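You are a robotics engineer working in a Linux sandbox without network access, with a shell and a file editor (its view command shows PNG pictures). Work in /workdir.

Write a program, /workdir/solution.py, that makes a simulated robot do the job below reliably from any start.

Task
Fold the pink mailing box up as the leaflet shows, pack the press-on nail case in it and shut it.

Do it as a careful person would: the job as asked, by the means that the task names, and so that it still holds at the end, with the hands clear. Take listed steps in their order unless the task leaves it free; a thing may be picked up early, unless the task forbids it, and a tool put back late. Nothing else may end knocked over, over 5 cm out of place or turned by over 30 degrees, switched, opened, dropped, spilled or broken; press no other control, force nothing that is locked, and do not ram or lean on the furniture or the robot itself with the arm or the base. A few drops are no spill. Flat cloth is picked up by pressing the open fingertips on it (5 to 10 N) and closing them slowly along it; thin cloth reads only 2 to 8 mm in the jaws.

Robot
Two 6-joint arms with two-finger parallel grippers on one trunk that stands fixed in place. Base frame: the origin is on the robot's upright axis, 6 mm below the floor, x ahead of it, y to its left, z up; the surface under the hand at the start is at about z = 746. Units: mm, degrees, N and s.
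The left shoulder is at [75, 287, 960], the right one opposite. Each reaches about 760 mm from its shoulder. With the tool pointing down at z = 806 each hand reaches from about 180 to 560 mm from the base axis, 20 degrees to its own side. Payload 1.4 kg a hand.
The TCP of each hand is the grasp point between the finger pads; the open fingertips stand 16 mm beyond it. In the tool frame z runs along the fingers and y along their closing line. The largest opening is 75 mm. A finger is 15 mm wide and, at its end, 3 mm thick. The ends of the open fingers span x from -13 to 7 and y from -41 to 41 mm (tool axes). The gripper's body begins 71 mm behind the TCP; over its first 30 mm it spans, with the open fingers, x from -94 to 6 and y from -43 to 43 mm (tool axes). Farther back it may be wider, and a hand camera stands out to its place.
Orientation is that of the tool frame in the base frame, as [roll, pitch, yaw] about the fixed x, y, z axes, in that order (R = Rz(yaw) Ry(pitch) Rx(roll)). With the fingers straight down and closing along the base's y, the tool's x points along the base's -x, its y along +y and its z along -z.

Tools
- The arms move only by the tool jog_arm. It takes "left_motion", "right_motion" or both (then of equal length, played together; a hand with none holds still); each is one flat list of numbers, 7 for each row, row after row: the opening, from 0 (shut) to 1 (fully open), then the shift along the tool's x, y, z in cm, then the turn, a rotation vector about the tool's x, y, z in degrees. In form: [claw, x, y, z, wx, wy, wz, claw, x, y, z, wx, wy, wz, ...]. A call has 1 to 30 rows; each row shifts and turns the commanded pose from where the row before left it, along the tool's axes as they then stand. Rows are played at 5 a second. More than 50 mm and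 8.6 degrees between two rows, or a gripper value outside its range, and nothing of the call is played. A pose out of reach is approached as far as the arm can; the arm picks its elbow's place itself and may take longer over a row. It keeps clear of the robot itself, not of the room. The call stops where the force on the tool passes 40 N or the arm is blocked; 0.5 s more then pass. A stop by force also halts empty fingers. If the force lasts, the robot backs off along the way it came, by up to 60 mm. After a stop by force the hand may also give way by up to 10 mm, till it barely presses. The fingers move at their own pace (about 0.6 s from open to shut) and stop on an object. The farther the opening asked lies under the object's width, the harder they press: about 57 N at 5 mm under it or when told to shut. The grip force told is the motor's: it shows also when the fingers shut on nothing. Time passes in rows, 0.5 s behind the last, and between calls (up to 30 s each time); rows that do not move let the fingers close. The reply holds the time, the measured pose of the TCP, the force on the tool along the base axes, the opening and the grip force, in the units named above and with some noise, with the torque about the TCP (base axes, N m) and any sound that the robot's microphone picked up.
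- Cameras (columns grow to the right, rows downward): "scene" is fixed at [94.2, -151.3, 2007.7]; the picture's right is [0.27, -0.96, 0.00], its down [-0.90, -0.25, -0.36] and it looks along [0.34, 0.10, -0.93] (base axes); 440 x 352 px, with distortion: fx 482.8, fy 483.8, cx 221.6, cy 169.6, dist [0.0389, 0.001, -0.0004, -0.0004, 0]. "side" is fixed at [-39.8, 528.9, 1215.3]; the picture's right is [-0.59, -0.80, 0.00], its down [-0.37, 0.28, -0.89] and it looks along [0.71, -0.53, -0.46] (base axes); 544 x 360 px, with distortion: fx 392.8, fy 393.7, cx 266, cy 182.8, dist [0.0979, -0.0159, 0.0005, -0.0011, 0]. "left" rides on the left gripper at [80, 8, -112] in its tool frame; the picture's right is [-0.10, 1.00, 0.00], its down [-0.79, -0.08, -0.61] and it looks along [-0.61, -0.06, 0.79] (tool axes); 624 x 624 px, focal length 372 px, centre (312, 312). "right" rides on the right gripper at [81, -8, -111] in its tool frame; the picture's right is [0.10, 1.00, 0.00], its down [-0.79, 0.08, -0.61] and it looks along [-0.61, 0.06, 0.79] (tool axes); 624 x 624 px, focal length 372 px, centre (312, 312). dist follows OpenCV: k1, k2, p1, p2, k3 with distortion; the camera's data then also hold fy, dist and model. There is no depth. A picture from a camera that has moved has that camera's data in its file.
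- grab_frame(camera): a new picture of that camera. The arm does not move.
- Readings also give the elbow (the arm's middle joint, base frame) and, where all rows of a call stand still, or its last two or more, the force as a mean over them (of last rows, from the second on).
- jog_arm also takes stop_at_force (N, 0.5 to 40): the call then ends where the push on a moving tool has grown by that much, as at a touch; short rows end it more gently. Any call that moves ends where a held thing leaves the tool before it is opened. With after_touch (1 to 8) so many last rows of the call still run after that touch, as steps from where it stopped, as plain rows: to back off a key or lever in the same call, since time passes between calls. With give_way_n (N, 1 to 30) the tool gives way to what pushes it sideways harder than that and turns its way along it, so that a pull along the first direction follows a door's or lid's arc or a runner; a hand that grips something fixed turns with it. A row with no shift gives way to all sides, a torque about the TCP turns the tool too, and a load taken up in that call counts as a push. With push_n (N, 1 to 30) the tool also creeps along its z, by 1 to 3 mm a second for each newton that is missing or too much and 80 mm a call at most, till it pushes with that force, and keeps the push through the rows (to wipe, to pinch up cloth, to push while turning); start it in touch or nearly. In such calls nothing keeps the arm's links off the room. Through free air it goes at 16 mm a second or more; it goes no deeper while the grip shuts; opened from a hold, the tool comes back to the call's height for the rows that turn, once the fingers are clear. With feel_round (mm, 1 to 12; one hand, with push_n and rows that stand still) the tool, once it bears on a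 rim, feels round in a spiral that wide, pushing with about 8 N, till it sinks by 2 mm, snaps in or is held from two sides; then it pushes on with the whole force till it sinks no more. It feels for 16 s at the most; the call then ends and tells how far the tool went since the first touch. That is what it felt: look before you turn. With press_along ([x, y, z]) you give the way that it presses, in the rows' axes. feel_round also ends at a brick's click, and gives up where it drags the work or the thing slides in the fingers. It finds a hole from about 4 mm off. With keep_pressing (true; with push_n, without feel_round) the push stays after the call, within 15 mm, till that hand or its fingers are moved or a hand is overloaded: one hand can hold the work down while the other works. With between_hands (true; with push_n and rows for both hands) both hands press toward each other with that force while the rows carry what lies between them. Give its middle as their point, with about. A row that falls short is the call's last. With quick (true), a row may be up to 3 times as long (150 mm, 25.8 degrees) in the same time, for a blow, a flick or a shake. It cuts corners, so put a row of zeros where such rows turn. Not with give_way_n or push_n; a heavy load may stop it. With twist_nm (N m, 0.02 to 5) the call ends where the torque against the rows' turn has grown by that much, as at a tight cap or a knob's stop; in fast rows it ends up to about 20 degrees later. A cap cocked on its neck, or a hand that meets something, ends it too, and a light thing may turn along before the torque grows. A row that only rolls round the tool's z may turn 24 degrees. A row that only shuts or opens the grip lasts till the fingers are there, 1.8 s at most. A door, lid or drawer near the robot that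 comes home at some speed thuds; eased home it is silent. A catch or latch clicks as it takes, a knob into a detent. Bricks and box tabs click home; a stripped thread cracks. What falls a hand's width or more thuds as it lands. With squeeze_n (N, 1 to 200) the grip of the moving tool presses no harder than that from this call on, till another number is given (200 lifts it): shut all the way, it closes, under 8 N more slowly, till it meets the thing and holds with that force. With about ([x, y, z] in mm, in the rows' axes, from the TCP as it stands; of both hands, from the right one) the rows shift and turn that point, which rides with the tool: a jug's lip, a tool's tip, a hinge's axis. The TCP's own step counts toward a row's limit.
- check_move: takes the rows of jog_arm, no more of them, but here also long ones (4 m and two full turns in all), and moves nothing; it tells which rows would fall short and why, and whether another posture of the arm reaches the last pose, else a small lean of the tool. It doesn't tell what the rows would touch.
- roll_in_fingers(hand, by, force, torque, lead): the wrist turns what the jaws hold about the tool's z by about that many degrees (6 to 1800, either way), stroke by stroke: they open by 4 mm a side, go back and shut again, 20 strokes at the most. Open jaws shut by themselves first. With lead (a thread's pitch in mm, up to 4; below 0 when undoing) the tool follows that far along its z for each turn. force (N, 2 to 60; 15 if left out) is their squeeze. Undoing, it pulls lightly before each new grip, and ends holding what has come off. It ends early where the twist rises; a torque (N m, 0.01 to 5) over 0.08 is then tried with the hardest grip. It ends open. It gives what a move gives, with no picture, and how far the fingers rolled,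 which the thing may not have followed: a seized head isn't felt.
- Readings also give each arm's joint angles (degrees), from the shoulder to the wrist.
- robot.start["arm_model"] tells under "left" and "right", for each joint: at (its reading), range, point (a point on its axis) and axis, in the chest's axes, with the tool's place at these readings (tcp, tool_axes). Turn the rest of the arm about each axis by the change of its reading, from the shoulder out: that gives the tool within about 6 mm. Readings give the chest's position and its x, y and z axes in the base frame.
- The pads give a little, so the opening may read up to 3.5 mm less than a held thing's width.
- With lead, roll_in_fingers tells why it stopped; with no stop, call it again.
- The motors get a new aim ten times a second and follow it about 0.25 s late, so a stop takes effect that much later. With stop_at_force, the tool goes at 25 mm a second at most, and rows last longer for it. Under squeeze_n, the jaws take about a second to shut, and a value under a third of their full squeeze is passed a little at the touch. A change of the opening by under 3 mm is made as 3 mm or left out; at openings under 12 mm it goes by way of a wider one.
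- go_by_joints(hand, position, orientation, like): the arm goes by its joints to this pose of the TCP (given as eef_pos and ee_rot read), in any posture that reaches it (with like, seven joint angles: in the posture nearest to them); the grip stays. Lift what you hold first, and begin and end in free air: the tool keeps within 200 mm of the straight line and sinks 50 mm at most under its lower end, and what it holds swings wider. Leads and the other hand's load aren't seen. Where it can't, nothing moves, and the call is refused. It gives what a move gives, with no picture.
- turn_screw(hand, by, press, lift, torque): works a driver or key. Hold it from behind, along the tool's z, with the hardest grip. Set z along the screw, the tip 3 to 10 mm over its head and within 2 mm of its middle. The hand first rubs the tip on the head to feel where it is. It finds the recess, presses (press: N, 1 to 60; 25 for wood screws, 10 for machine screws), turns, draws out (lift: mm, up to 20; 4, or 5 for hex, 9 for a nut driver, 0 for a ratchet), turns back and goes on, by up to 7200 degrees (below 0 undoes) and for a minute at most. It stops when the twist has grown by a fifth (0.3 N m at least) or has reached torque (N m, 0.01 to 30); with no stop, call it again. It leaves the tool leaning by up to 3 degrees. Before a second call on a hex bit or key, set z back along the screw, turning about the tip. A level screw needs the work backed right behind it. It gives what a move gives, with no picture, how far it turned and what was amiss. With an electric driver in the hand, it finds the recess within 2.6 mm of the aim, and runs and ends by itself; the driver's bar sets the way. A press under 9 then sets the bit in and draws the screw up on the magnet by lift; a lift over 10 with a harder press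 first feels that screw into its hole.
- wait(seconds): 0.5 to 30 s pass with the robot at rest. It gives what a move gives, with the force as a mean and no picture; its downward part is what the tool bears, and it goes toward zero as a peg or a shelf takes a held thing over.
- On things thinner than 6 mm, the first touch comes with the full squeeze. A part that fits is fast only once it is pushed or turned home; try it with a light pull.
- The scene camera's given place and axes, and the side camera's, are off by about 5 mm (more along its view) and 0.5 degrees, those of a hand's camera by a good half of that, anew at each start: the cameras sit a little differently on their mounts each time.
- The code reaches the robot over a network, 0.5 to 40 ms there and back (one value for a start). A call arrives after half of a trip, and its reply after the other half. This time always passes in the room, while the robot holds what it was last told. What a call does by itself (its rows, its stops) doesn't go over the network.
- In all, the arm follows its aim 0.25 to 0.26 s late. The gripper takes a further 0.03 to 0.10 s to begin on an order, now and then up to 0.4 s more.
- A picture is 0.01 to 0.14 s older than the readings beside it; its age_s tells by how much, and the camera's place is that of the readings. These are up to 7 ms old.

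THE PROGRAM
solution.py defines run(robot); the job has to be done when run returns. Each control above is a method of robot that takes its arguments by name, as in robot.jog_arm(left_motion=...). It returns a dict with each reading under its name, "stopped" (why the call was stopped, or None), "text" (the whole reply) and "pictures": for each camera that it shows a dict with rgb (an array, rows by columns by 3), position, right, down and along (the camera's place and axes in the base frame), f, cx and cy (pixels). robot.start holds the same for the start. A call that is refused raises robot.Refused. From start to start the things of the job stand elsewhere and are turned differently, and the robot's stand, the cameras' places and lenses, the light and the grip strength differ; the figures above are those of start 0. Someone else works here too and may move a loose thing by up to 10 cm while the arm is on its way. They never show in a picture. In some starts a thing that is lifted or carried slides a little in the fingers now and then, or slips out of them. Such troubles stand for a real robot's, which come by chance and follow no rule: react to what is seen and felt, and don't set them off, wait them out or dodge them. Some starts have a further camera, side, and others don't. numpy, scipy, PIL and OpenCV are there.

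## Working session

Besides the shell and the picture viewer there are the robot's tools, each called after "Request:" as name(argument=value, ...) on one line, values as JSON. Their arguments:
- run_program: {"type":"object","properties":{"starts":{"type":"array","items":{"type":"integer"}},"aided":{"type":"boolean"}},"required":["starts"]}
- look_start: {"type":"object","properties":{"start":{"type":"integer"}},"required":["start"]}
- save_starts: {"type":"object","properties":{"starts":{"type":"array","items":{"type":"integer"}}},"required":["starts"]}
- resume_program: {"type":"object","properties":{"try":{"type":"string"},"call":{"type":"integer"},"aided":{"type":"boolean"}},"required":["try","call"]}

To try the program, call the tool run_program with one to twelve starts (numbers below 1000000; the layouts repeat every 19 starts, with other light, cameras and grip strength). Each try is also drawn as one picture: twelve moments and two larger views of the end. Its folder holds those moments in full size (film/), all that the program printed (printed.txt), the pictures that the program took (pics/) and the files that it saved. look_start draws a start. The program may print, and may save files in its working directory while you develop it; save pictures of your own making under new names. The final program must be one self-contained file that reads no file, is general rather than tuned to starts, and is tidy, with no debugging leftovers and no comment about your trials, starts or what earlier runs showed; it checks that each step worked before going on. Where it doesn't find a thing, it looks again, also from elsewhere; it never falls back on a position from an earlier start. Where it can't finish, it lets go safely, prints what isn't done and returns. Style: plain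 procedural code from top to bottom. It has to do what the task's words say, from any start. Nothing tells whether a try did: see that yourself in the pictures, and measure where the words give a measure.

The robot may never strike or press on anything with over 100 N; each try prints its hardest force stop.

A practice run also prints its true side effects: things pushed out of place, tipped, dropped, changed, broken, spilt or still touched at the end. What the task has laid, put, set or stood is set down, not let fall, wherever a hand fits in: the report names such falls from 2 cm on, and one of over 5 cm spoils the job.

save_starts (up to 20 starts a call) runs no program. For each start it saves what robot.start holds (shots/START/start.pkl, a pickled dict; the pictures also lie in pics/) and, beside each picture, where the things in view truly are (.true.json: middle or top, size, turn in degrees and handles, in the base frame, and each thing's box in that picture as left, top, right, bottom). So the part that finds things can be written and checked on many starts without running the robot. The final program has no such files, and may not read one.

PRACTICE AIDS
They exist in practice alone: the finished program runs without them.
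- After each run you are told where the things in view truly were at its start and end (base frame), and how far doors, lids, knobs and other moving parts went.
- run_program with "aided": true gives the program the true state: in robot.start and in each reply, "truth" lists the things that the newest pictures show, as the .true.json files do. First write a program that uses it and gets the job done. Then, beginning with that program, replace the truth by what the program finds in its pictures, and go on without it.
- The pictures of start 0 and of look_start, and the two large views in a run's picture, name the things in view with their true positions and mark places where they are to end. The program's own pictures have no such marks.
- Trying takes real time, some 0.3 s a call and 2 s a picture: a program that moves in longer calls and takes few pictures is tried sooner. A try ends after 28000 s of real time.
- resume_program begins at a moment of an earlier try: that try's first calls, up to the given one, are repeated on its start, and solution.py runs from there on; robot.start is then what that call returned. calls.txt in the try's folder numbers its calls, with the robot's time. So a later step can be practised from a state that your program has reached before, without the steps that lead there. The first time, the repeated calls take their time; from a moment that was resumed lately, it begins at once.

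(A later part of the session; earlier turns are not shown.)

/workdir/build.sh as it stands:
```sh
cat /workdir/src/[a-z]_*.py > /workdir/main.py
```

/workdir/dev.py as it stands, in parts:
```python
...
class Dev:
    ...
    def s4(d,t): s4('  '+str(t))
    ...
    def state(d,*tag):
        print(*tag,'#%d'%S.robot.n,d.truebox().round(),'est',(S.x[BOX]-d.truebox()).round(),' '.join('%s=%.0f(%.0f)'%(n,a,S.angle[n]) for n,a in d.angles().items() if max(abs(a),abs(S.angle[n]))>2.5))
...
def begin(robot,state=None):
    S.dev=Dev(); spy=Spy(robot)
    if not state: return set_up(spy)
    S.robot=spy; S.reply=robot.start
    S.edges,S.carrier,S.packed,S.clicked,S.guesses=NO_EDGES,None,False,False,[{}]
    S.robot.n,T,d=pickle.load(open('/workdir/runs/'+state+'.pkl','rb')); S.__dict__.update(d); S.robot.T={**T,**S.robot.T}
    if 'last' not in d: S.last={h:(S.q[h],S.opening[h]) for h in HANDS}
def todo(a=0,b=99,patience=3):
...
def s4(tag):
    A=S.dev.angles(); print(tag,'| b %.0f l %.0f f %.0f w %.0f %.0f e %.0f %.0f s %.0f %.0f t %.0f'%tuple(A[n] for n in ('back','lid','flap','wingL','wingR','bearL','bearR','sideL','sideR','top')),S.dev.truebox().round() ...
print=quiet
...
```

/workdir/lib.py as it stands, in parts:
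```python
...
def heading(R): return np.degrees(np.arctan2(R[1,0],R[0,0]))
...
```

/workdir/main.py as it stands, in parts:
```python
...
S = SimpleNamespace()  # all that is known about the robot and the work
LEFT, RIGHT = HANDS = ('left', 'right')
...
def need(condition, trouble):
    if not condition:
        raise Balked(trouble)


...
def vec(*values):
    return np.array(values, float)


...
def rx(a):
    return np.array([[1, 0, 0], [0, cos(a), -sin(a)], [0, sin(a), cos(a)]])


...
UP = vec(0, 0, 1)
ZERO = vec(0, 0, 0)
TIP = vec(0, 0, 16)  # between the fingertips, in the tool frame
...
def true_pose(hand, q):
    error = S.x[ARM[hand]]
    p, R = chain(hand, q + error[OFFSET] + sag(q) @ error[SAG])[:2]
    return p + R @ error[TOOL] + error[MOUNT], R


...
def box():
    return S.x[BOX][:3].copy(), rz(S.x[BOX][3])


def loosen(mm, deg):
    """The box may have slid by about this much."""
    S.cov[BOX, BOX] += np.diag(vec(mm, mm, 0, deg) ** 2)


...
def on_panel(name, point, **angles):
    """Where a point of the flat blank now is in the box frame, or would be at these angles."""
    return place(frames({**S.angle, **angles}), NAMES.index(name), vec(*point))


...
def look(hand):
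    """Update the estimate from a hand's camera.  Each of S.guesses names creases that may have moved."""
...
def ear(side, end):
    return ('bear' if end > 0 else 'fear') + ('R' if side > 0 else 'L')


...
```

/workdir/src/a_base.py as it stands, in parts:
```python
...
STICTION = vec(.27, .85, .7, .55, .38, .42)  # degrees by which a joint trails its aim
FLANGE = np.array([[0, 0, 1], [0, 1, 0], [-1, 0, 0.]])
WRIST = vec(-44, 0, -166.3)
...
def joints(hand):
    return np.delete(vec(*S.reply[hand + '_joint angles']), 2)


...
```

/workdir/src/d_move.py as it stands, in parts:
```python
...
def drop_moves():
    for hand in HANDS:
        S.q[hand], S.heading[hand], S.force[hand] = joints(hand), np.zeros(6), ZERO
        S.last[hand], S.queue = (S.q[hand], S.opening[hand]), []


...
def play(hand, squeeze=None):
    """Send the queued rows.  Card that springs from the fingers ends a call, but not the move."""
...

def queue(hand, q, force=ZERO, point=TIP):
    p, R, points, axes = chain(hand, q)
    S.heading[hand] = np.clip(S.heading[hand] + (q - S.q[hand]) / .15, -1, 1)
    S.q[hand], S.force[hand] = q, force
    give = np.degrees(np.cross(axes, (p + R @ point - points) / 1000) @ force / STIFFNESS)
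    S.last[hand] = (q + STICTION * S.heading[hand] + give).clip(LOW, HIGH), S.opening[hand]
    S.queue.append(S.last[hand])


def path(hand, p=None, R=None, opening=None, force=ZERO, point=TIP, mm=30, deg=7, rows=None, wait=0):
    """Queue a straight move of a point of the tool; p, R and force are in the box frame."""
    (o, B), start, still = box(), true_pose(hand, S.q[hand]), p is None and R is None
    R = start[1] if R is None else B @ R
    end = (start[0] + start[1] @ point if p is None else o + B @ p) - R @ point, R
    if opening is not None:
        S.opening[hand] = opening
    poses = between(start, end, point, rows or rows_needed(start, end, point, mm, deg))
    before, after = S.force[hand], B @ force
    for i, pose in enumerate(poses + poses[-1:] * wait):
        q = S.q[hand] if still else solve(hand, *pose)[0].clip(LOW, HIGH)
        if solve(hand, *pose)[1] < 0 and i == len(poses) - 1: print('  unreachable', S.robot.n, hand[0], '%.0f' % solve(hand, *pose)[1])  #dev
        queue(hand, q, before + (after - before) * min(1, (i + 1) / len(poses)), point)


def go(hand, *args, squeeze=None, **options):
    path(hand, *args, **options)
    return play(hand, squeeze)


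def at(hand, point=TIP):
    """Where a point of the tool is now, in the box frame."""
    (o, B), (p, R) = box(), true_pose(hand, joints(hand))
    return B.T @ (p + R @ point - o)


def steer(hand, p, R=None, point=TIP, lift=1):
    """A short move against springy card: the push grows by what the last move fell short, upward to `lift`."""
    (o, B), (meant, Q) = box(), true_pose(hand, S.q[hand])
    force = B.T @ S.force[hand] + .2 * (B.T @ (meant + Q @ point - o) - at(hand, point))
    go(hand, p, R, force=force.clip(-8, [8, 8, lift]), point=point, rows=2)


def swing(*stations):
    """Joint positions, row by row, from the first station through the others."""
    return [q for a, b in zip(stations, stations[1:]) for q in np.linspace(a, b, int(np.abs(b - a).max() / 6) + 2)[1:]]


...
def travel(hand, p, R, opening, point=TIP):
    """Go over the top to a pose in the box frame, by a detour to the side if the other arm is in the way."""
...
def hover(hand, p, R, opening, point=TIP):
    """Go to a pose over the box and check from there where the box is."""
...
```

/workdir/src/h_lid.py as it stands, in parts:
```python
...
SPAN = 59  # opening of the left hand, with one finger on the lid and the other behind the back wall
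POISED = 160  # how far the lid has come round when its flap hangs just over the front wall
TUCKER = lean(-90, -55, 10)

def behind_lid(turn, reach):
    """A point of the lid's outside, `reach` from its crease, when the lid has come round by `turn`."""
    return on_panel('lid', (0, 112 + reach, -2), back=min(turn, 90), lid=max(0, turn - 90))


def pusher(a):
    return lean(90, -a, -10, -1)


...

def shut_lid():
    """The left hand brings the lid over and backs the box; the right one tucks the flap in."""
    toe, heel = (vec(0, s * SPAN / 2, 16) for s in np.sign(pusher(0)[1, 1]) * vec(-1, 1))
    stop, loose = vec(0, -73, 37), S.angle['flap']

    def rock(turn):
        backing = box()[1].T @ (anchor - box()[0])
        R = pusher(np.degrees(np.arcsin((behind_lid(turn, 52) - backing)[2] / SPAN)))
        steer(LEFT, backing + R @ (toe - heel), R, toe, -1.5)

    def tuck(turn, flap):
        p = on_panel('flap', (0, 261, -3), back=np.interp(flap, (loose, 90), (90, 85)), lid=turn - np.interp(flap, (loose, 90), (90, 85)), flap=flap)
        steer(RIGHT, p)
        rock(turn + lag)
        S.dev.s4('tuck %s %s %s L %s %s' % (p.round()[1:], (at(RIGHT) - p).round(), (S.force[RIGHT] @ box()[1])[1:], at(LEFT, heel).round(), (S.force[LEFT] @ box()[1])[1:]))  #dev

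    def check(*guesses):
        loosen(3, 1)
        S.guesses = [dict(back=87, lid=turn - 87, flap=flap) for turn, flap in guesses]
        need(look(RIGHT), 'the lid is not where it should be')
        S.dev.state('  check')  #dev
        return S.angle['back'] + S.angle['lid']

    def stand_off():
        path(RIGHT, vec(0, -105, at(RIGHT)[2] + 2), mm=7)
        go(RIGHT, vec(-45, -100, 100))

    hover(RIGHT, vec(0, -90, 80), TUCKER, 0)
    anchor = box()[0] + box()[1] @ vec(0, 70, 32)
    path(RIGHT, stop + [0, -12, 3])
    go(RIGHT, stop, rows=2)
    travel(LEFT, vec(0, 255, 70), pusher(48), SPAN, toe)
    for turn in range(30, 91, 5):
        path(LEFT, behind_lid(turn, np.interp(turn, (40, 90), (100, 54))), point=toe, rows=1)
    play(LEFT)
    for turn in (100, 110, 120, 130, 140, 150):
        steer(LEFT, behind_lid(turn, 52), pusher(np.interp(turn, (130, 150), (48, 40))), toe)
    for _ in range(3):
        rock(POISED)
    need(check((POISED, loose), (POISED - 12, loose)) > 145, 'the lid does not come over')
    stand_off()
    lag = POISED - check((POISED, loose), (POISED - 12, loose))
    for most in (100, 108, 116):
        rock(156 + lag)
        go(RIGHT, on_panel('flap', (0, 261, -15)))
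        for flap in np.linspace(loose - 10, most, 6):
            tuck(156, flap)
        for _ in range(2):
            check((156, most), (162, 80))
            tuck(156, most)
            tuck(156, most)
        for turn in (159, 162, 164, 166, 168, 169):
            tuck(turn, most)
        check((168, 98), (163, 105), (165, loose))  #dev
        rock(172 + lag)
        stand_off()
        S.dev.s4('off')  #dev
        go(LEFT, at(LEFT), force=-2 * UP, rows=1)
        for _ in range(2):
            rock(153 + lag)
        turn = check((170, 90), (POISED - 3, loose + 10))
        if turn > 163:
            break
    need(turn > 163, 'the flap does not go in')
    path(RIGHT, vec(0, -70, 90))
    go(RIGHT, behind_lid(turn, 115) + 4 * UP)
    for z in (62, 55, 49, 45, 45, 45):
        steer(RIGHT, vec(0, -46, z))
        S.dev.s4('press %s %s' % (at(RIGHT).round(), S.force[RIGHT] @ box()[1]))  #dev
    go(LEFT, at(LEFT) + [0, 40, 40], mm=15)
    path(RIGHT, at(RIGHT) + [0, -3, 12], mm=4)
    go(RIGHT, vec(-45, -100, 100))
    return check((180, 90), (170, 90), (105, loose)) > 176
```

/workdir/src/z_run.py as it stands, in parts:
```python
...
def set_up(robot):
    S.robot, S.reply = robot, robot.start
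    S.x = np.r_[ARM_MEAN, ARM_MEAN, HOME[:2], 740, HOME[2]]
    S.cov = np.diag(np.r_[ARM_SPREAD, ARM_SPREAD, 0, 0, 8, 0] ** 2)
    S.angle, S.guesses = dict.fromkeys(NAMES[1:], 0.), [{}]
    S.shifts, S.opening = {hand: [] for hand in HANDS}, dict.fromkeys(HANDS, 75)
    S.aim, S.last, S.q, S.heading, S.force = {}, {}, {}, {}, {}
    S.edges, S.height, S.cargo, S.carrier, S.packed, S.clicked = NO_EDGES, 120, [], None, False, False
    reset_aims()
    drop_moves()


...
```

```bash
cd /workdir && python3 - <<'EOF'
s=open('src/d_move.py').read()
s=s.replace('''def steer(hand, p, R=None, point=TIP, lift=1):
    """A short move against springy card: the push grows by what the last move fell short, upward to `lift`."""''','''def steer(hand, p, R=None, point=TIP):
    """A short move against springy card: the push grows by what the last move fell short."""''').replace("force.clip(-8, [8, 8, lift])","force.clip(-8, [8, 8, 1])")
open('src/d_move.py','w').write(s)
s=open('src/h_lid.py').read()
i=s.index('def shut_lid')
s=s[:i]+'''def shut_lid():
    """The left hand brings the lid over and backs the box; the right one tucks the flap in."""
    toe, heel = (vec(0, s * SPAN / 2, 16) for s in np.sign(pusher(0)[1, 1]) * vec(-1, 1))
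    backing, stop, loose = vec(0, 70, 32), vec(0, -73, 37), S.angle['flap']

    def caliper(turn):
        return pusher(np.degrees(np.arcsin((behind_lid(turn, 52) - backing)[2] / SPAN)))

    def back_up(R=None, down=0, rows=1):
        go(LEFT, None, R, force=vec(0, -(S.force[RIGHT] @ box()[1])[1], -down), point=heel, rows=rows)

    def tuck(turn, flap):
        back = np.interp(flap, (loose, 90), (89, 85))
        p = on_panel('flap', (0, 261, -2), back=back, lid=turn - back, flap=flap)
        steer(RIGHT, p)
        back_up()
        S.dev.s4('tuck %s %s %s L %s' % (p.round()[1:], (at(RIGHT) - p).round(), (S.force[RIGHT] @ box()[1])[1:], at(LEFT, heel).round()))  #dev

    def check(*guesses):
        loosen(3, 1)
        S.guesses = [dict(back=87, lid=turn - 87, flap=flap) for turn, flap in guesses]
        need(look(RIGHT), 'the lid is not where it should be')
        S.dev.state('  check')  #dev
        return S.angle['back'] + S.angle['lid']

    def stand_off():
        for share in (.5, 0):
            go(RIGHT, at(RIGHT) - [0, 2, 0], force=share * S.force[RIGHT] @ box()[1], rows=2)
            back_up(down=3)
        path(RIGHT, vec(0, -105, at(RIGHT)[2] + 2), mm=7)
        go(RIGHT, vec(-45, -100, 100))

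    hover(RIGHT, vec(0, -90, 80), TUCKER, 0)
    path(RIGHT, stop + [0, -12, 3])
    go(RIGHT, stop, rows=2)
    travel(LEFT, vec(0, 255, 70), pusher(48), SPAN, toe)
    for turn in range(30, 91, 5):
        path(LEFT, behind_lid(turn, np.interp(turn, (40, 90), (100, 54))), point=toe, rows=1)
    play(LEFT)
    for turn in (100, 110, 120, 130, 140, 150):
        steer(LEFT, behind_lid(turn, 52), pusher(np.interp(turn, (130, 150), (48, 40))), toe)
    for _ in range(3):
        steer(LEFT, backing + caliper(POISED) @ (toe - heel), caliper(POISED), toe)
    need(check((POISED, loose), (POISED - 12, loose)) > 145, 'the lid does not come over')
    stand_off()
    turn = check((POISED, loose), (POISED - 12, loose))
    for most in (100,):
        path(RIGHT, on_panel('flap', (0, 260, -15)))
        go(RIGHT, on_panel('flap', (0, 260, -3)), rows=2, wait=1)
        back_up(caliper(POISED - 18), rows=4)
        for turn, flap in np.linspace((turn, loose + 5), (158, most), 5):
            tuck(turn, flap)
        check((turn, most))
        for turn in (158, 158, 160, 162, 164, 166, 168, 169):
            tuck(turn, most)
        back_up(caliper(176), 3, 6)
        S.dev.s4('on')  #dev
        stand_off()
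        S.dev.s4('off')  #dev
        back_up(caliper(POISED - 3), 2, 4)
        turn = check((170, 90), (POISED - 3, loose + 10))
        if turn > 163:
            break
    need(turn > 163, 'the flap does not go in')
    path(RIGHT, vec(0, -70, 90))
    go(RIGHT, behind_lid(turn, 115) + 4 * UP)
    for z in (62, 55, 49, 45, 45, 45):
        steer(RIGHT, vec(0, -46, z))
        S.dev.s4('press %s %s' % (at(RIGHT).round(), S.force[RIGHT] @ box()[1]))  #dev
    go(LEFT, at(LEFT) + [0, 40, 40], mm=15)
    path(RIGHT, at(RIGHT) + [0, -3, 12], mm=4)
    go(RIGHT, vec(-45, -100, 100))
    return check((180, 90), (170, 90), (105, loose)) > 176
'''
open('src/h_lid.py','w').write(s)
EOF
sh build.sh && python3 -c "import main"; cat > dv.sh <<'EOF'
sed -E 's/(front|top|inner|side.|.ear.|wing.)=[-0-9]+\([-0-9]+\) ?//g; s/ w [0-9]+ [0-9]+ e [0-9]+ [0-9]+ s [0-9]+ [0-9]+ t [0-9]+//; s/\. / /g; s/\.\]/]/g; s/ 7[2-5][0-9] / /; s/ +/ /g' runs/$1/dev.txt | cut -c1-150
EOF
```

```text
(no output)
```

Request:
resume_program(try="075_start9", call=400, aided=true)

```text
start 9: the program ran to its end; ended at 882 s after 83 calls; force stops 0; side effects: nail box lid is still touched; picture: runs/084_start9/film.png
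truly, at the start (base frame, mm): pink mailing box middle [426.0, -8.0, 732.0], turned 30.0 degrees; press-on nail case middle [610.0, -260.0, 741.0], turned 13.0 degrees; pink mailing box inside top [425.0, -6.0, 733.0], turned 30.0 degrees; pink mailing box lid middle [337.0, 145.0, 732.0], turned to 0.0 degrees (shut 90.0, open 0.0); pink mailing box back wall middle [380.0, 71.0, 732.0], turned to -0.0 degrees (shut 90.0, open 0.0); pink mailing box left lid wing middle [251.0, 98.0, 732.0], turned to 0.0 degrees (shut 90.0, open 0.0); pink mailing box left back ear middle [287.0, 16.0, 732.0], turned to 0.0 degrees (shut 90.0, open 0.0); pink mailing box lid flap middle [297.0, 215.0, 732.0], turned to 0.0 degrees (shut 90.0, open 0.0); pink mailing box left side middle [332.0, -62.0, 732.0], turned to 0.0 degrees (shut 90.0, open 0.0); pink mailing box right lid wing middle [421.0, 196.0, 732.0], turned to 0.0 degrees (shut 90.0, open 0.0); pink mailing box right back ear middle [474.0, 124.0, 732.0], turned to 0.0 degrees (shut 90.0, open 0.0); pink mailing box right side middle [519.0, 47.0, 732.0], turned to 0.0 degrees (shut 90.0, open 0.0); pink mailing box front wall middle [471.0, -86.0, 732.0], turned to -0.0 degrees (shut 90.0, open 0.0); pink mailing box left front ear middle [379.0, -142.0, 732.0], turned to -0.0 degrees (shut 90.0, open 0.0); pink mailing box wall top middle [484.0, -108.0, 732.0], turned to -0.0 degrees (shut 90.0, open 0.0); pink mailing box right front ear middle [566.0, -34.0, 732.0], turned to -0.0 degrees (shut 90.0, open 0.0)
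truly, at the end (base frame, mm): pink mailing box middle [412.0, -35.0, 732.0], turned 8.0 degrees; press-on nail case middle [409.0, -31.0, 744.0], turned 4.0 degrees; pink mailing box inside top [412.0, -34.0, 733.0], turned 8.0 degrees; pink mailing box back wall middle [402.0, 39.0, 753.0], turned to 74.5 degrees (shut 90.0, open 0.0); pink mailing box lid middle [407.0, 4.0, 822.0], turned to 55.5 degrees (shut 90.0, open 0.0); pink mailing box left back ear middle [342.0, 22.0, 753.0], turned to 90.5 degrees (shut 90.0, open 0.0); pink mailing box wall top middle [421.0, -101.0, 775.0], turned to 81.4 degrees (shut 90.0, open 0.0); pink mailing box lid flap middle [414.0, -52.0, 880.0], turned to 19.6 degrees (shut 90.0, open 0.0); pink mailing box front wall middle [421.0, -104.0, 753.0], turned to 89.4 degrees (shut 90.0, open 0.0); pink mailing box inner wall middle [420.0, -97.0, 755.0], turned to 97.5 degrees (shut 90.0, open 0.0); pink mailing box right back ear middle [465.0, 39.0, 754.0], turned to 88.6 degrees (shut 90.0, open 0.0); pink mailing box left lid wing middle [329.0, -21.0, 814.0], turned to 95.4 degrees (shut 90.0, open 0.0); pink mailing box right lid wing middle [488.0, 0.0, 814.0], turned to 96.9 degrees (shut 90.0, open 0.0); pink mailing box right front ear middle [480.0, -93.0, 754.0], turned to 89.5 degrees (shut 90.0, open 0.0); pink mailing box left side middle [327.0, -47.0, 753.0], turned to 91.4 degrees (shut 90.0, open 0.0); pink mailing box right side middle [498.0, -24.0, 753.0], turned to 88.8 degrees (shut 90.0, open 0.0)
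truly, parts that move: pink mailing box lid turns from 90 (shut) to 0 (open) degrees: 0 at the start, 0 to 73.5 on the way, 55.5 at the end; pink mailing box back wall turns from 90 (shut) to 0 (open) degrees: -0 at the start, -0.6 to 90.8 on the way, 74.5 at the end; pink mailing box left lid wing turns from 90 (shut) to 0 (open) degrees: 0 at the start, 0 to 95.4 on the way, 95.4 at the end; pink mailing box left back ear turns from 90 (shut) to 0 (open) degrees: 0 at the start, 0 to 94.4 on the way, 90.5 at the end; pink mailing box lid flap turns from 90 (shut) to 0 (open) degrees: 0 at the start, -0.2 to 89.2 on the way, 19.6 at the end; pink mailing box left side turns from 90 (shut) to 0 (open) degrees: 0 at the start, 0 to 91.4 on the way, 91.4 at the end; pink mailing box right lid wing turns from 90 (shut) to 0 (open) degrees: 0 at the start, 0 to 97.1 on the way, 96.9 at the end; pink mailing box right back ear turns from 90 (shut) to 0 (open) degrees: 0 at the start, 0 to 93.9 on the way, 88.6 at the end
Trouble with shutting the lid: the flap does not go in
end | b 74 l 56 f 20 w 95 97 e 90 89 s 91 89 t 81 [412. -35. 730.   7.]
```

```bash
cd /workdir && sh dv.sh 084_start9 | tail -n +8
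```

```text
 check #438 [409 -2 14] est [3 1 1 1] back=91(88) lid=63(67) flap=49(49) 
 look 444 r 0.98 262 [ 1.8 -1.7 -0.5 -0.1 -0.1 -0.2]
 check #444 [409 -2 14] est [ 4 -0 1 0] back=91(92) lid=64(63) flap=49(52) 
 tuck [-66 92] [-2 -1 -0] [-0 0.4] L [-7 76 30] | b 90 l 64 f 51 [409 -1 15]
 tuck [-64 86] [ 2 -0 2] [0.1 0.5] L [-7 76 30] | b 90 l 65 f 53 [411 3 16]
 tuck [-61 81] [ 2 -1 1] [0.1 0.1] L [-8 75 30] | b 90 l 67 f 58 [410 5 15]
 tuck [-57 76] [ 2 -3 -1] [ 0.4 -0.2] L [-7 75 30] | b 89 l 70 f 66 [410 5 16]
 tuck [-54 72] [ 1 -2 -0] [ 0.9 -0.1] L [-8 76 30] | b 88 l 72 f 74 [409 5 15]
 look 457 r 0.95 107 [-2.2 8 0.2 0 0.1 0.8]
 check #457 [409 5 15] est [3 0 1 0] back=88(90) lid=72(70) flap=74(100) 
 tuck [-54 72] [ 0 -4 1] [1.3 0 ] L [-7 69 30] | b 84 l 74 f 86 [409 5 15]
 tuck [-54 72] [ 0 -2 0] [ 2.1 -0.1] L [-8 68 30] | b 84 l 73 f 89 [409 5 15]
 tuck [-55 68] [-5 7 -2] [ 2.5 -0.2] L [-7 66 33] | b 79 l 56 f 50 [412 -2 16]
 tuck [-55 64] [-2 4 -2] [1.2 0.2] L [-7 66 33] | b 78 l 56 f 50 [412 -4 16]
 tuck [-56 59] [ 2 -0 -2] [0.3 0.5] L [-7 66 33] | b 78 l 56 f 50 [412 -4 16]
 tuck [-56 55] [2 1 0] [0.4 0.8] L [-7 66 33] | b 78 l 56 f 50 [412 -4 16]
 tuck [-57 50] [ 1 1 -1] [0.2 0.8] L [-7 66 33] | b 78 l 56 f 50 [412 -4 16]
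 tuck [-57 48] [1 1 0] [0.1 0.9] L [-7 67 32] | b 78 l 56 f 50 [412 -4 16]
 on | b 89 l 66 f 38 [417 -9 16]
 off | b 84 l 73 f -0 [411 -29 7]
 look 481 r 0.77 224 [ 3.5 -32.5 0.3 0.1 -0 -8 ]
 check #481 [411 -28 7] est [4 1 1 0] back=78(86) lid=61(70) flap=20(57) 
Trouble with shutting the lid: the flap does not go in
 trouble #481 [411 -28 7] est [4 1 1 0] back=78(86) lid=61(70) flap=20(57) 
end | b 74 l 56 f 20 [412 -35 7]
```

```bash
cd /workdir && python3 - <<'EOF'
s=open('src/h_lid.py').read()
i=s.index('def shut_lid')
s=s[:i]+'''def shut_lid():
    """The left hand brings the lid over and backs the box; the right one tucks the flap in."""
    toe, heel = (vec(0, s * SPAN / 2, 16) for s in np.sign(pusher(0)[1, 1]) * vec(-1, 1))
    backing, stop, loose = vec(0, 70, 32), vec(0, -73, 37), S.angle['flap']

    def over_lid(**angles):
        return (at(LEFT, toe) - on_panel('lid', ZERO, **angles)) @ (on_panel('lid', -UP, **angles) - on_panel('lid', ZERO, **angles))

    def rock(turn, down):
        """Rock the left hand on its back finger till its front one stops the lid at `turn`."""
        R = rx(np.degrees((over_lid(back=86, lid=turn - 86) - touch) / SPAN)) @ box()[1].T @ true_pose(LEFT, S.q[LEFT])[1]
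        go(LEFT, None, R, force=vec(0, -(S.force[RIGHT] @ box()[1])[1], -down), point=heel, deg=3)

    def tuck(turn, flap, gap):
        back = np.interp(flap, (loose, 90), (89, 85))
        p = on_panel('flap', (0, 259, -2), back=back, lid=turn - back, flap=flap)
        steer(RIGHT, p)
        rock(turn - gap, 2 * (gap <= 0))
        S.dev.s4('tuck %d %s %s %s L %s %.0f' % (turn, p.round()[1:], (at(RIGHT) - p).round(), (S.force[RIGHT] @ box()[1])[1:], at(LEFT, heel).round(), over_lid(back=86, lid=turn - gap - 86) - touch))  #dev

    def check(*guesses):
        loosen(3, 1)
        S.guesses = [dict(back=min(87, turn / 1.8), lid=turn - min(87, turn / 1.8), flap=flap) for turn, flap in guesses]
        need(look(RIGHT), 'the lid is not where it should be')
        S.dev.state('  check')  #dev
        return S.angle['back'] + S.angle['lid']

    def stand_off():
        path(RIGHT, vec(0, -105, at(RIGHT)[2] + 2), mm=7)
        go(RIGHT, vec(-45, -100, 100))

    hover(RIGHT, vec(0, -90, 80), TUCKER, 0)
    path(RIGHT, stop + [0, -12, 3])
    go(RIGHT, stop, rows=2)
    travel(LEFT, vec(0, 255, 70), pusher(48), SPAN, toe)
    for turn in range(30, 91, 5):
        path(LEFT, behind_lid(turn, np.interp(turn, (40, 90), (100, 54))), point=toe, rows=1)
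    play(LEFT)
    for turn in (100, 110, 120, 130, 140, 150):
        steer(LEFT, behind_lid(turn, 52), pusher(np.interp(turn, (130, 150), (48, 40))), toe)
    for _ in range(3):
        steer(LEFT, backing + pusher(35) @ (toe - heel), pusher(35), toe)
    need(check((155, loose), (145, loose)) > 148, 'the lid does not come over')
    stand_off()
    turn = check((155, loose), (145, loose))
    touch = over_lid()
    path(RIGHT, on_panel('flap', (0, 259, -15)))
    go(RIGHT, on_panel('flap', (0, 259, -3)), rows=2, wait=1)
    rock(turn - 6, 0)
    for turn, flap in np.linspace((turn + 1, loose + 5), (159, 85), 4):
        tuck(turn, flap, 7)
    for turn, flap in ((159, 90), (159, 102), (160, 102), (162, 102), (164, 102), (166, 101), (168, 100)):
        need(check((turn - 1, flap), (turn - 12, loose)) > turn - 7, 'the flap has slipped from the fingers')
        rock(turn, 2)
        tuck(turn, flap, 0)
    for share in (.6, .3, 0):
        rock(172, 3)
        go(RIGHT, vec(0, at(RIGHT)[1] - 2, 52), force=share * S.force[RIGHT] @ box()[1], rows=2)
        S.dev.s4('on')  #dev
    rock(172, 3)
    stand_off()
    S.dev.s4('off')  #dev
    rock(158, 2)
    turn = check((171, 90), (159, loose + 10))
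    need(turn > 164, 'the flap does not go in')
    path(RIGHT, vec(0, -70, 90))
    go(RIGHT, behind_lid(turn, 115) + 4 * UP)
    for z in (58, 51, 45, 45, 45):
        steer(RIGHT, vec(0, -46, z))
        S.dev.s4('press %s %s' % (at(RIGHT).round(), S.force[RIGHT] @ box()[1]))  #dev
    go(LEFT, at(LEFT) + [0, 40, 40], mm=15)
    path(RIGHT, at(RIGHT) + [0, -3, 12], mm=4)
    go(RIGHT, vec(-45, -100, 100))
    return check((180, 90), (170, 90), (105, loose)) > 176
'''
s=s.replace("POISED = 160  # how far the lid has come round when its flap hangs just over the front wall\n","")
open('src/h_lid.py','w').write(s)
EOF
sh build.sh && python3 -c "import main"
```

```text
(no output)
```

Request:
resume_program(try="075_start9", call=400, aided=true)

```text
start 9: the program ran to its end; ended at 884 s after 90 calls; force stops 0; side effects: nail box lid is still touched; picture: runs/085_start9/film.png
truly, at the start (base frame, mm): pink mailing box middle [426.0, -8.0, 732.0], turned 30.0 degrees; press-on nail case middle [610.0, -260.0, 741.0], turned 13.0 degrees; pink mailing box inside top [425.0, -6.0, 733.0], turned 30.0 degrees; pink mailing box lid middle [337.0, 145.0, 732.0], turned to 0.0 degrees (shut 90.0, open 0.0); pink mailing box back wall middle [380.0, 71.0, 732.0], turned to -0.0 degrees (shut 90.0, open 0.0); pink mailing box left lid wing middle [251.0, 98.0, 732.0], turned to 0.0 degrees (shut 90.0, open 0.0); pink mailing box left back ear middle [287.0, 16.0, 732.0], turned to 0.0 degrees (shut 90.0, open 0.0); pink mailing box lid flap middle [297.0, 215.0, 732.0], turned to 0.0 degrees (shut 90.0, open 0.0); pink mailing box left side middle [332.0, -62.0, 732.0], turned to 0.0 degrees (shut 90.0, open 0.0); pink mailing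 box right lid wing middle [421.0, 196.0, 732.0], turned to 0.0 degrees (shut 90.0, open 0.0); pink mailing box right back ear middle [474.0, 124.0, 732.0], turned to 0.0 degrees (shut 90.0, open 0.0); pink mailing box right side middle [519.0, 47.0, 732.0], turned to 0.0 degrees (shut 90.0, open 0.0); pink mailing box front wall middle [471.0, -86.0, 732.0], turned to -0.0 degrees (shut 90.0, open 0.0); pink mailing box left front ear middle [379.0, -142.0, 732.0], turned to -0.0 degrees (shut 90.0, open 0.0); pink mailing box wall top middle [484.0, -108.0, 732.0], turned to -0.0 degrees (shut 90.0, open 0.0); pink mailing box right front ear middle [566.0, -34.0, 732.0], turned to -0.0 degrees (shut 90.0, open 0.0)
truly, at the end (base frame, mm): pink mailing box middle [412.0, 1.0, 732.0], turned 16.0 degrees; press-on nail case middle [412.0, 5.0, 744.0], turned 14.0 degrees; pink mailing box inside top [412.0, 3.0, 733.0], turned 16.0 degrees; pink mailing box back wall middle [392.0, 70.0, 753.0], turned to 84.0 degrees (shut 90.0, open 0.0); pink mailing box lid middle [408.0, 16.0, 802.0], turned to 71.1 degrees (shut 90.0, open 0.0); pink mailing box left back ear middle [335.0, 47.0, 753.0], turned to 90.1 degrees (shut 90.0, open 0.0); pink mailing box lid flap middle [429.0, -56.0, 825.0], turned to 38.0 degrees (shut 90.0, open 0.0); pink mailing box right back ear middle [454.0, 82.0, 754.0], turned to 90.1 degrees (shut 90.0, open 0.0); pink mailing box wall top middle [431.0, -62.0, 775.0], turned to 80.8 degrees (shut 90.0, open 0.0); pink mailing box left lid wing middle [333.0, -16.0, 788.0], turned to 95.1 degrees (shut 90.0, open 0.0); pink mailing box front wall middle [432.0, -65.0, 753.0], turned to 89.4 degrees (shut 90.0, open 0.0); pink mailing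 box right lid wing middle [488.0, 30.0, 788.0], turned to 96.4 degrees (shut 90.0, open 0.0); pink mailing box left side middle [330.0, -23.0, 753.0], turned to 91.4 degrees (shut 90.0, open 0.0); pink mailing box inner wall middle [430.0, -58.0, 755.0], turned to 98.1 degrees (shut 90.0, open 0.0); pink mailing box right side middle [496.0, 26.0, 753.0], turned to 88.8 degrees (shut 90.0, open 0.0); pink mailing box right front ear middle [489.0, -45.0, 754.0], turned to 89.5 degrees (shut 90.0, open 0.0)
truly, parts that move: pink mailing box lid turns from 90 (shut) to 0 (open) degrees: 0 at the start, 0 to 85 on the way, 71.1 at the end; pink mailing box back wall turns from 90 (shut) to 0 (open) degrees: -0 at the start, -0.6 to 90.8 on the way, 84 at the end; pink mailing box left lid wing turns from 90 (shut) to 0 (open) degrees: 0 at the start, 0 to 95.4 on the way, 95.1 at the end; pink mailing box left back ear turns from 90 (shut) to 0 (open) degrees: 0 at the start, 0 to 94.4 on the way, 90.1 at the end; pink mailing box lid flap turns from 90 (shut) to 0 (open) degrees: 0 at the start, 0 to 84.4 on the way, 38 at the end; pink mailing box left side turns from 90 (shut) to 0 (open) degrees: 0 at the start, 0 to 91.4 on the way, 91.4 at the end; pink mailing box right lid wing turns from 90 (shut) to 0 (open) degrees: 0 at the start, 0 to 97.1 on the way, 96.4 at the end; pink mailing box right back ear turns from 90 (shut) to 0 (open) degrees: 0 at the start, 0 to 94 on the way, 90.1 at the end
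Trouble with shutting the lid: the flap does not go in
end | b 84 l 71 f 38 w 95 96 e 90 90 s 91 89 t 81 [412.   1. 730.  16.]
```

```bash
cd /workdir && sh dv.sh 085_start9 | tail -n +8 | grep -v look
```

```text
 check #438 [411 -3 14] est [3 1 1 0] back=91(91) lid=64(64) flap=49(49) 
 check #440 [411 -3 14] est [ 5 -1 1 0] back=91(91) lid=64(64) flap=49(51) 
 tuck 155 [-65 91] [ 0 -0 1] [-0 0.4] L [-10 77 30] 1 | b 90 l 64 f 51 [411 -1 15]
 tuck 156 [-64 85] [ 1 -1 1] [-0 0.2] L [-6 74 31] 0 | b 90 l 66 f 54 [411 1 15]
 tuck 157 [-61 80] [-0 -1 1] [ 0.1 -0.1] L [-6 74 33] 1 | b 90 l 68 f 57 [410 3 15]
 tuck 159 [-59 75] [-0 -2 -1] [ 0.2 -0.3] L [-6 74 34] 1 | b 90 l 70 f 65 [410 3 15]
 check #451 [410 3 15] est [ 3 -1 1 0] back=90(89) lid=70(72) flap=65(90) 
 tuck 159 [-57 74] [ 1 -4 -2] [ 0.5 -0.2] L [-6 72 30] -1 | b 86 l 76 f 66 [410 5 15]
 check #455 [410 5 15] est [ 3 -0 1 0] back=86(88) lid=76(73) flap=66(102) 
 tuck 159 [-53 72] [ 1 -5 -1] [1.3 0.2] L [-7 72 28] -0 | b 85 l 77 f 74 [409 7 15]
 check #459 [409 7 15] est [3 0 1 0] back=85(87) lid=77(75) flap=74(102) 
 tuck 160 [-54 70] [-0 -3 -0] [2.2 0.5] L [-8 69 27] 0 | b 85 l 77 f 81 [408 8 15]
 check #463 [408 8 15] est [3 1 1 1] back=85(85) lid=77(77) flap=81(102) 
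 tuck 162 [-54 65] [ 3 -3 3] [2.7 0.5] L [-8 68 28] -0 | b 85 l 79 f 81 [408 9 15]
 check #467 [408 9 15] est [4 1 1 1] back=85(86) lid=79(78) flap=81(102) 
 tuck 164 [-55 61] [ 2 -3 6] [ 3.2 -0.1] L [-8 68 28] 0 | b 85 l 79 f 78 [408 10 16]
 check #471 [408 10 16] est [3 2 1 1] back=85(86) lid=79(79) flap=78(101) 
 tuck 166 [-56 57] [ 1 -3 10] [ 3.7 -1.4] L [-8 67 30] 1 | b 85 l 79 f 78 [408 11 16]
 check #475 [408 11 16] est [3 1 1 1] back=85(88) lid=79(77) flap=78(100) 
 tuck 168 [-57 52] [ 2 -3 14] [ 4.2 -3.3] L [-7 67 36] 3 | b 85 l 79 f 78 [409 11 16]
 on | b 89 l 76 f 78 [409 11 16]
 on | b 91 l 85 f 41 [410 8 16]
 on | b 91 l 85 f 38 [410 7 16]
 off | b 91 l 85 f 38 [410 7 16]
 check #488 [410 7 16] est [ 5 -1 1 0] back=86(87) lid=74(73) flap=38(58) 
Trouble with shutting the lid: the flap does not go in
 trouble #488 [410 7 16] est [ 5 -1 1 0] back=86(87) lid=74(73) flap=38(58) 
end | b 84 l 71 f 38 [412 1 16]
```

```bash
cd /workdir && python3 - <<'EOF'
s=open('src/h_lid.py').read()
a=s.index("    for turn, flap in np.linspace((turn + 1")
b=s.index("    for share in (.6")
s=s[:a]+'''    for turn, flap in np.linspace((turn + 1, loose + 5), (157, 90), 4):
        tuck(turn, flap, 6)
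    for turn in (157, 160, 162, 164, 166, 168):
        for _ in range(7 if turn < 163 else 1):
            tuck(turn, 102, 0)
            need(check((turn, 95), (turn - 12, loose)) > turn - 7, 'the flap has slipped from the fingers')
            if at(RIGHT)[1] > on_flap(turn, 102)[1] - 2:
                break
'''+s[b:]
s=s.replace('''    def tuck(turn, flap, gap):
        back = np.interp(flap, (loose, 90), (89, 85))
        p = on_panel('flap', (0, 259, -2), back=back, lid=turn - back, flap=flap)
''','''    def on_flap(turn, flap):
        back = np.interp(flap, (loose, 90), (89, 85))
        return on_panel('flap', (0, 259, -2), back=back, lid=turn - back, flap=flap)

    def tuck(turn, flap, gap):
        p = on_flap(turn, flap)
''')
open('src/h_lid.py','w').write(s)
EOF
sh build.sh && python3 -c "import main"
```

```text
(no output)
```

Request:
resume_program(try="075_start9", call=400, aided=true)

```text
start 9: the program ran to its end; ended at 874 s after 82 calls; force stops 0; side effects: nail box lid is still touched; nail box flap is still touched; picture: runs/086_start9/film.png
truly, at the start (base frame, mm): pink mailing box middle [426.0, -8.0, 732.0], turned 30.0 degrees; press-on nail case middle [610.0, -260.0, 741.0], turned 13.0 degrees; pink mailing box inside top [425.0, -6.0, 733.0], turned 30.0 degrees; pink mailing box lid middle [337.0, 145.0, 732.0], turned to 0.0 degrees (shut 90.0, open 0.0); pink mailing box back wall middle [380.0, 71.0, 732.0], turned to -0.0 degrees (shut 90.0, open 0.0); pink mailing box left lid wing middle [251.0, 98.0, 732.0], turned to 0.0 degrees (shut 90.0, open 0.0); pink mailing box left back ear middle [287.0, 16.0, 732.0], turned to 0.0 degrees (shut 90.0, open 0.0); pink mailing box lid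 flap middle [297.0, 215.0, 732.0], turned to 0.0 degrees (shut 90.0, open 0.0); pink mailing box left side middle [332.0, -62.0, 732.0], turned to 0.0 degrees (shut 90.0, open 0.0); pink mailing box right lid wing middle [421.0, 196.0, 732.0], turned to 0.0 degrees (shut 90.0, open 0.0); pink mailing box right back ear middle [474.0, 124.0, 732.0], turned to 0.0 degrees (shut 90.0, open 0.0); pink mailing box right side middle [519.0, 47.0, 732.0], turned to 0.0 degrees (shut 90.0, open 0.0); pink mailing box front wall middle [471.0, -86.0, 732.0], turned to -0.0 degrees (shut 90.0, open 0.0); pink mailing box left front ear middle [379.0, -142.0, 732.0], turned to -0.0 degrees (shut 90.0, open 0.0); pink mailing box wall top middle [484.0, -108.0, 732.0], turned to -0.0 degrees (shut 90.0, open 0.0); pink mailing box right front ear middle [566.0, -34.0, 732.0], turned to -0.0 degrees (shut 90.0, open 0.0)
truly, at the end (base frame, mm): pink mailing box middle [422.0, -9.0, 732.0], turned 18.0 degrees; press-on nail case middle [421.0, -4.0, 744.0], turned 20.0 degrees; pink mailing box inside top [421.0, -7.0, 733.0], turned 18.0 degrees; pink mailing box lid flap middle [433.0, -45.0, 840.0], turned to 82.8 degrees (shut 90.0, open 0.0); pink mailing box wall top middle [442.0, -72.0, 775.0], turned to 81.2 degrees (shut 90.0, open 0.0); pink mailing box lid middle [414.0, 15.0, 813.0], turned to 62.3 degrees (shut 90.0, open 0.0); pink mailing box back wall middle [400.0, 60.0, 753.0], turned to 80.3 degrees (shut 90.0, open 0.0); pink mailing box inner wall middle [441.0, -68.0, 755.0], turned to 97.7 degrees (shut 90.0, open 0.0); pink mailing box front wall middle [443.0, -75.0, 753.0], turned to 89.4 degrees (shut 90.0, open 0.0); pink mailing box left back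 ear middle [343.0, 35.0, 753.0], turned to 89.3 degrees (shut 90.0, open 0.0); pink mailing box left front ear middle [386.0, -90.0, 753.0], turned to 89.6 degrees (shut 90.0, open 0.0); pink mailing box right back ear middle [461.0, 73.0, 754.0], turned to 89.0 degrees (shut 90.0, open 0.0); pink mailing box right front ear middle [499.0, -53.0, 754.0], turned to 89.5 degrees (shut 90.0, open 0.0); pink mailing box left lid wing middle [341.0, -21.0, 802.0], turned to 95.0 degrees (shut 90.0, open 0.0); pink mailing box left side middle [340.0, -35.0, 753.0], turned to 91.4 degrees (shut 90.0, open 0.0); pink mailing box right lid wing middle [494.0, 29.0, 802.0], turned to 96.3 degrees (shut 90.0, open 0.0)
truly, parts that move: pink mailing box lid turns from 90 (shut) to 0 (open) degrees: 0 at the start, 0 to 77.4 on the way, 62.3 at the end; pink mailing box back wall turns from 90 (shut) to 0 (open) degrees: -0 at the start, -0.5 to 90.8 on the way, 80.3 at the end; pink mailing box left lid wing turns from 90 (shut) to 0 (open) degrees: 0 at the start, 0 to 95.4 on the way, 95 at the end; pink mailing box left back ear turns from 90 (shut) to 0 (open) degrees: 0 at the start, 0 to 94.4 on the way, 89.3 at the end; pink mailing box lid flap turns from 90 (shut) to 0 (open) degrees: 0 at the start, 0 to 101.5 on the way, 82.8 at the end; pink mailing box left side turns from 90 (shut) to 0 (open) degrees: 0 at the start, 0 to 91.4 on the way, 91.4 at the end; pink mailing box right lid wing turns from 90 (shut) to 0 (open) degrees: 0 at the start, 0 to 97.1 on the way, 96.3 at the end; pink mailing box right back ear turns from 90 (shut) to 0 (open) degrees: 0 at the start, 0 to 94.1 on the way, 89 at the end
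Trouble with shutting the lid: the flap has slipped from the fingers
end | b 80 l 62 f 83 w 95 96 e 89 89 s 91 89 t 81 [422.  -9. 730.  18.]
```

```bash
cd /workdir && sh dv.sh 086_start9 | tail -n +8 | grep -v look
```

```text
 check #438 [410 -3 14] est [3 1 1 1] back=91(91) lid=63(63) flap=49(49) 
 check #440 [410 -3 14] est [ 5 -1 1 0] back=91(92) lid=63(62) flap=49(51) 
 tuck 154 [-64 94] [0 0 0] [0.1 0.6] L [-6 76 31] 1 | b 91 l 63 f 51 [412 0 14]
 tuck 155 [-62 88] [ 1 -0 3] [0 0.5] L [-5 74 33] 1 | b 90 l 64 f 53 [412 2 15]
 tuck 156 [-59 83] [ 2 -1 1] [ 0.1 -0.1] L [-4 74 34] 1 | b 90 l 67 f 58 [412 5 15]
 tuck 157 [-56 78] [ 1 -2 1] [ 0.4 -0.3] L [-4 75 34] 0 | b 90 l 68 f 66 [412 5 15]
 tuck 157 [-52 76] [ 1 -3 -1] [ 0.8 -0.4] L [-5 76 32] -1 | b 88 l 72 f 68 [411 5 15]
 check #453 [411 5 15] est [ 3 -0 1 0] back=88(91) lid=72(70) flap=68(95) 
 tuck 157 [-52 76] [-3 -4 -5] [ 1.4 -0.2] L [-7 73 29] -2 | b 85 l 77 f 70 [409 8 15]
 check #456 [409 8 15] est [2 0 1 0] back=85(89) lid=77(75) flap=70(95) 
 tuck 157 [-52 76] [ 1 -4 -1] [2.2 0.7] L [-6 70 28] -0 | b 85 l 77 f 72 [410 10 16]
 check #459 [410 10 16] est [2 1 1 0] back=85(87) lid=77(75) flap=72(95) 
 tuck 157 [-52 76] [ 4 -3 4] [3 0.9] L [-6 68 28] -0 | b 84 l 75 f 76 [413 13 18]
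 check #462 [413 13 18] est [ 2 0 1 -0] back=84(88) lid=75(72) flap=76(95) 
 tuck 157 [-52 76] [-1 -2 4] [3.5 0.2] L [-8 67 27] -1 | b 84 l 74 f 79 [413 13 18]
 check #465 [413 13 18] est [1 0 1 0] back=84(88) lid=74(72) flap=79(95) 
 tuck 157 [-52 76] [-1 -2 4] [ 4 -0.6] L [-7 67 26] -1 | b 84 l 74 f 79 [413 13 18]
 check #468 [413 13 18] est [ 1 -0 1 0] back=84(88) lid=74(72) flap=79(95) 
 tuck 157 [-52 76] [-0 -2 4] [ 4.4 -1.4] L [-7 67 26] -1 | b 84 l 74 f 80 [413 13 18]
 check #471 [413 13 18] est [2 0 1 0] back=84(86) lid=74(73) flap=80(97) 
 tuck 160 [-54 70] [ 1 -2 -0] [ 4.8 -2.2] L [-7 66 26] 1 | b 85 l 76 f 90 [413 13 18]
 check #474 [413 13 18] est [2 1 1 1] back=85(87) lid=76(74) flap=90(95) 
 tuck 160 [-54 70] [ 3 -2 -2] [ 5.2 -2.1] L [-7 65 27] 0 | b 85 l 76 f 100 [413 12 19]
 check #477 [413 12 19] est [2 1 1 0] back=85(87) lid=76(76) flap=100(96) 
 tuck 162 [-54 65] [-0 5 -3] [ 5.5 -1.7] L [-2 49 40] 11 | b 82 l 62 f 96 [422 -9 18]
 check #480 [422 -9 18] est [1 2 1 1] back=82(82) lid=62(64) flap=96(48) 
Trouble with shutting the lid: the flap has slipped from the fingers
 trouble #480 [422 -9 18] est [1 2 1 1] back=82(82) lid=62(64) flap=96(48) 
end | b 80 l 62 f 83 [422 -9 18]
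```

```bash
cd /workdir && python3 - <<'EOF'
s=open('src/d_move.py').read()
a=s.index('def steer'); b=s.index('def swing')
s=s[:a]+'''def steer(hand, p, R, point=TIP):
    """A short, exact move against springy card: each joint's strain grows by what it fell short last time."""
    strain = (S.strain[hand] + S.q[hand] - joints(hand)).clip(-MOST_STRAIN, MOST_STRAIN)
    S.q[hand], S.strain[hand] = joints(hand), strain
    go(hand, p, R, point=point, rows=2, strain=strain)


'''+s[b:]
s=s.replace("def queue(hand, q, force=ZERO, point=TIP):","def queue(hand, q, force=ZERO, point=TIP, strain=0):")
s=s.replace("    S.q[hand], S.force[hand] = q, force\n","    S.q[hand], S.force[hand], S.strain[hand] = q, force, strain\n")
s=s.replace("(q + STICTION * S.heading[hand] + give).clip","(q + STICTION * S.heading[hand] + give + strain).clip")
s=s.replace("rows=None, wait=0):","rows=None, wait=0, strain=0):")
s=s.replace("    before, after = S.force[hand], B @ force\n","    force_before, strain_before = S.force[hand], S.strain[hand]\n")
s=s.replace("        queue(hand, q, before + (after - before) * min(1, (i + 1) / len(poses)), point)\n","        t = min(1, (i + 1) / len(poses))\n        queue(hand, q, (1 - t) * force_before + t * B @ force, point, (1 - t) * strain_before + t * strain)\n")
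s=s.replace("S.q[hand], S.heading[hand], S.force[hand] = joints(hand), np.zeros(6), ZERO","S.q[hand], S.heading[hand], S.force[hand], S.strain[hand] = joints(hand), 0, ZERO, 0")
open('src/d_move.py','w').write(s)
s=open('src/a_base.py').read()
s=s.replace("FLANGE =","MOST_STRAIN = vec(2.5, 3, 3, 8, 8, 3)  # degrees by which a joint may be aimed beyond its goal for an unknown load\nFLANGE =")
open('src/a_base.py','w').write(s)
s=open('src/z_run.py').read()
s=s.replace("S.aim, S.last, S.q, S.heading, S.force = {}, {}, {}, {}, {}","S.aim, S.last, S.q, S.heading, S.force, S.strain = {}, {}, {}, {}, {}, {}")
open('src/z_run.py','w').write(s)
s=open('dev.py').read()
s=s.replace("    if 'last' not in d:","    if 'strain' not in d: S.strain=dict.fromkeys(HANDS,0)\n    if 'last' not in d:")
open('dev.py','w').write(s)
s=open('src/h_lid.py').read()
i=s.index('def shut_lid')
s=s[:i]+'''def shut_lid():
    """The left hand brings the lid over and backs the box; the right one tucks the flap in."""
    toe, heel = (vec(0, s * SPAN / 2, 16) for s in np.sign(pusher(0)[1, 1]) * vec(-1, 1))
    stop, loose = vec(0, -73, 37), S.angle['flap']

    def over_lid(p, **angles):
        return (p - on_panel('lid', ZERO, **angles)) @ (on_panel('lid', -UP, **angles) - on_panel('lid', ZERO, **angles))

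    def rock(turn, back=85):
        """Rock the left hand on its finger behind the back wall till the other one stops the lid at `turn`."""
        p = box()[1].T @ (backing - box()[0])
        leans = np.arange(10, 56, 5)
        gaps = over_lid(np.array([p + pusher(a) @ (toe - heel) for a in leans]), back=back, lid=turn - back)
        steer(LEFT, p, pusher(np.interp(touch, gaps, leans)), heel)

    def tuck(turn, flap, gap=0):
        back = np.interp(flap, (loose, 90), (90, 85))
        p = on_panel('flap', (0, 259, -2), back=back, lid=turn - back, flap=flap)
        steer(RIGHT, p, TUCKER)
        rock(turn - gap, back)
        S.dev.s4('tuck %d %s %s %s L %s %s' % (turn, p.round()[1:], (at(RIGHT) - p).round(), S.strain[RIGHT].round(), (at(LEFT, heel) - box()[1].T @ (backing - box()[0])).round(), S.strain[LEFT].round()))  #dev
        return p

    def check(*guesses):
        loosen(3, 1)
        S.guesses = [dict(back=min(87, turn / 1.8), lid=turn - min(87, turn / 1.8), flap=flap) for turn, flap in guesses]
        need(look(RIGHT), 'the lid is not where it should be')
        S.dev.state('  check')  #dev
        return S.angle['back'] + S.angle['lid']

    def stand_off():
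        path(RIGHT, vec(0, -105, at(RIGHT)[2] + 2), mm=7)
        go(RIGHT, vec(-45, -100, 100))

    hover(RIGHT, vec(0, -90, 80), TUCKER, 0)
    backing, touch = box()[0] + box()[1] @ vec(0, 68, 32), 0
    path(RIGHT, stop + [0, -12, 3])
    go(RIGHT, stop, rows=2)
    travel(LEFT, vec(0, 255, 70), pusher(48), SPAN, toe)
    for turn in range(30, 91, 5):
        path(LEFT, behind_lid(turn, np.interp(turn, (40, 90), (100, 54))), point=toe, rows=1)
    play(LEFT)
    for turn in (100, 110, 120, 130, 140, 148):
        steer(LEFT, behind_lid(turn, 52), pusher(np.interp(turn, (130, 150), (48, 40))), toe)
    for _ in range(2):
        rock(155, 90)
    need(check((155, loose), (145, loose)) > 146, 'the lid does not come over')
    touch = over_lid(at(LEFT, toe))
    rock(155, 90)
    stand_off()
    turn = check((155, loose), (145, loose))
    touch = over_lid(at(LEFT, toe))
    print('  touch', touch)  #dev
    go(RIGHT, on_panel('flap', (0, 259, -12)))
    steer(RIGHT, on_panel('flap', (0, 259, -3)), TUCKER)
    rock(turn - 6, 90)
    for turn, flap in np.linspace((turn + 1, loose + 5), (157, 90), 4):
        tuck(turn, flap, 6)
    for turn in (157, 160, 162, 164, 166, 168):
        for _ in range(5 if turn < 163 else 1):
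            p = tuck(turn, 104)
            need(check((turn, 95), (turn - 12, loose)) > turn - 7, 'the flap has slipped from the fingers')
            if at(RIGHT)[1] > p[1] - 2:
                break
    for y in (-58, -60, -63, -67):
        rock(171, 87)
        steer(RIGHT, vec(0, y, 53), TUCKER)
        S.dev.s4('on')  #dev
    rock(171, 87)
    stand_off()
    S.dev.s4('off')  #dev
    rock(165)
    rock(158)
    turn = check((171, 90), (159, loose + 10))
    need(turn > 164, 'the flap does not go in')
    path(RIGHT, vec(0, -70, 90))
    go(RIGHT, behind_lid(turn, 115) + 4 * UP)
    for z in (58, 51, 45, 45):
        steer(RIGHT, vec(0, -46, z), TUCKER)
        S.dev.s4('press %s %s' % (at(RIGHT).round(), S.strain[RIGHT]))  #dev
    go(LEFT, at(LEFT) + [0, 40, 40], mm=15)
    path(RIGHT, at(RIGHT) + [0, -3, 12], mm=4)
    go(RIGHT, vec(-45, -100, 100))
    return check((180, 90), (170, 90), (105, loose)) > 176
'''
open('src/h_lid.py','w').write(s)
EOF
sh build.sh && python3 -c "import main"
```

```text
(no output)
```

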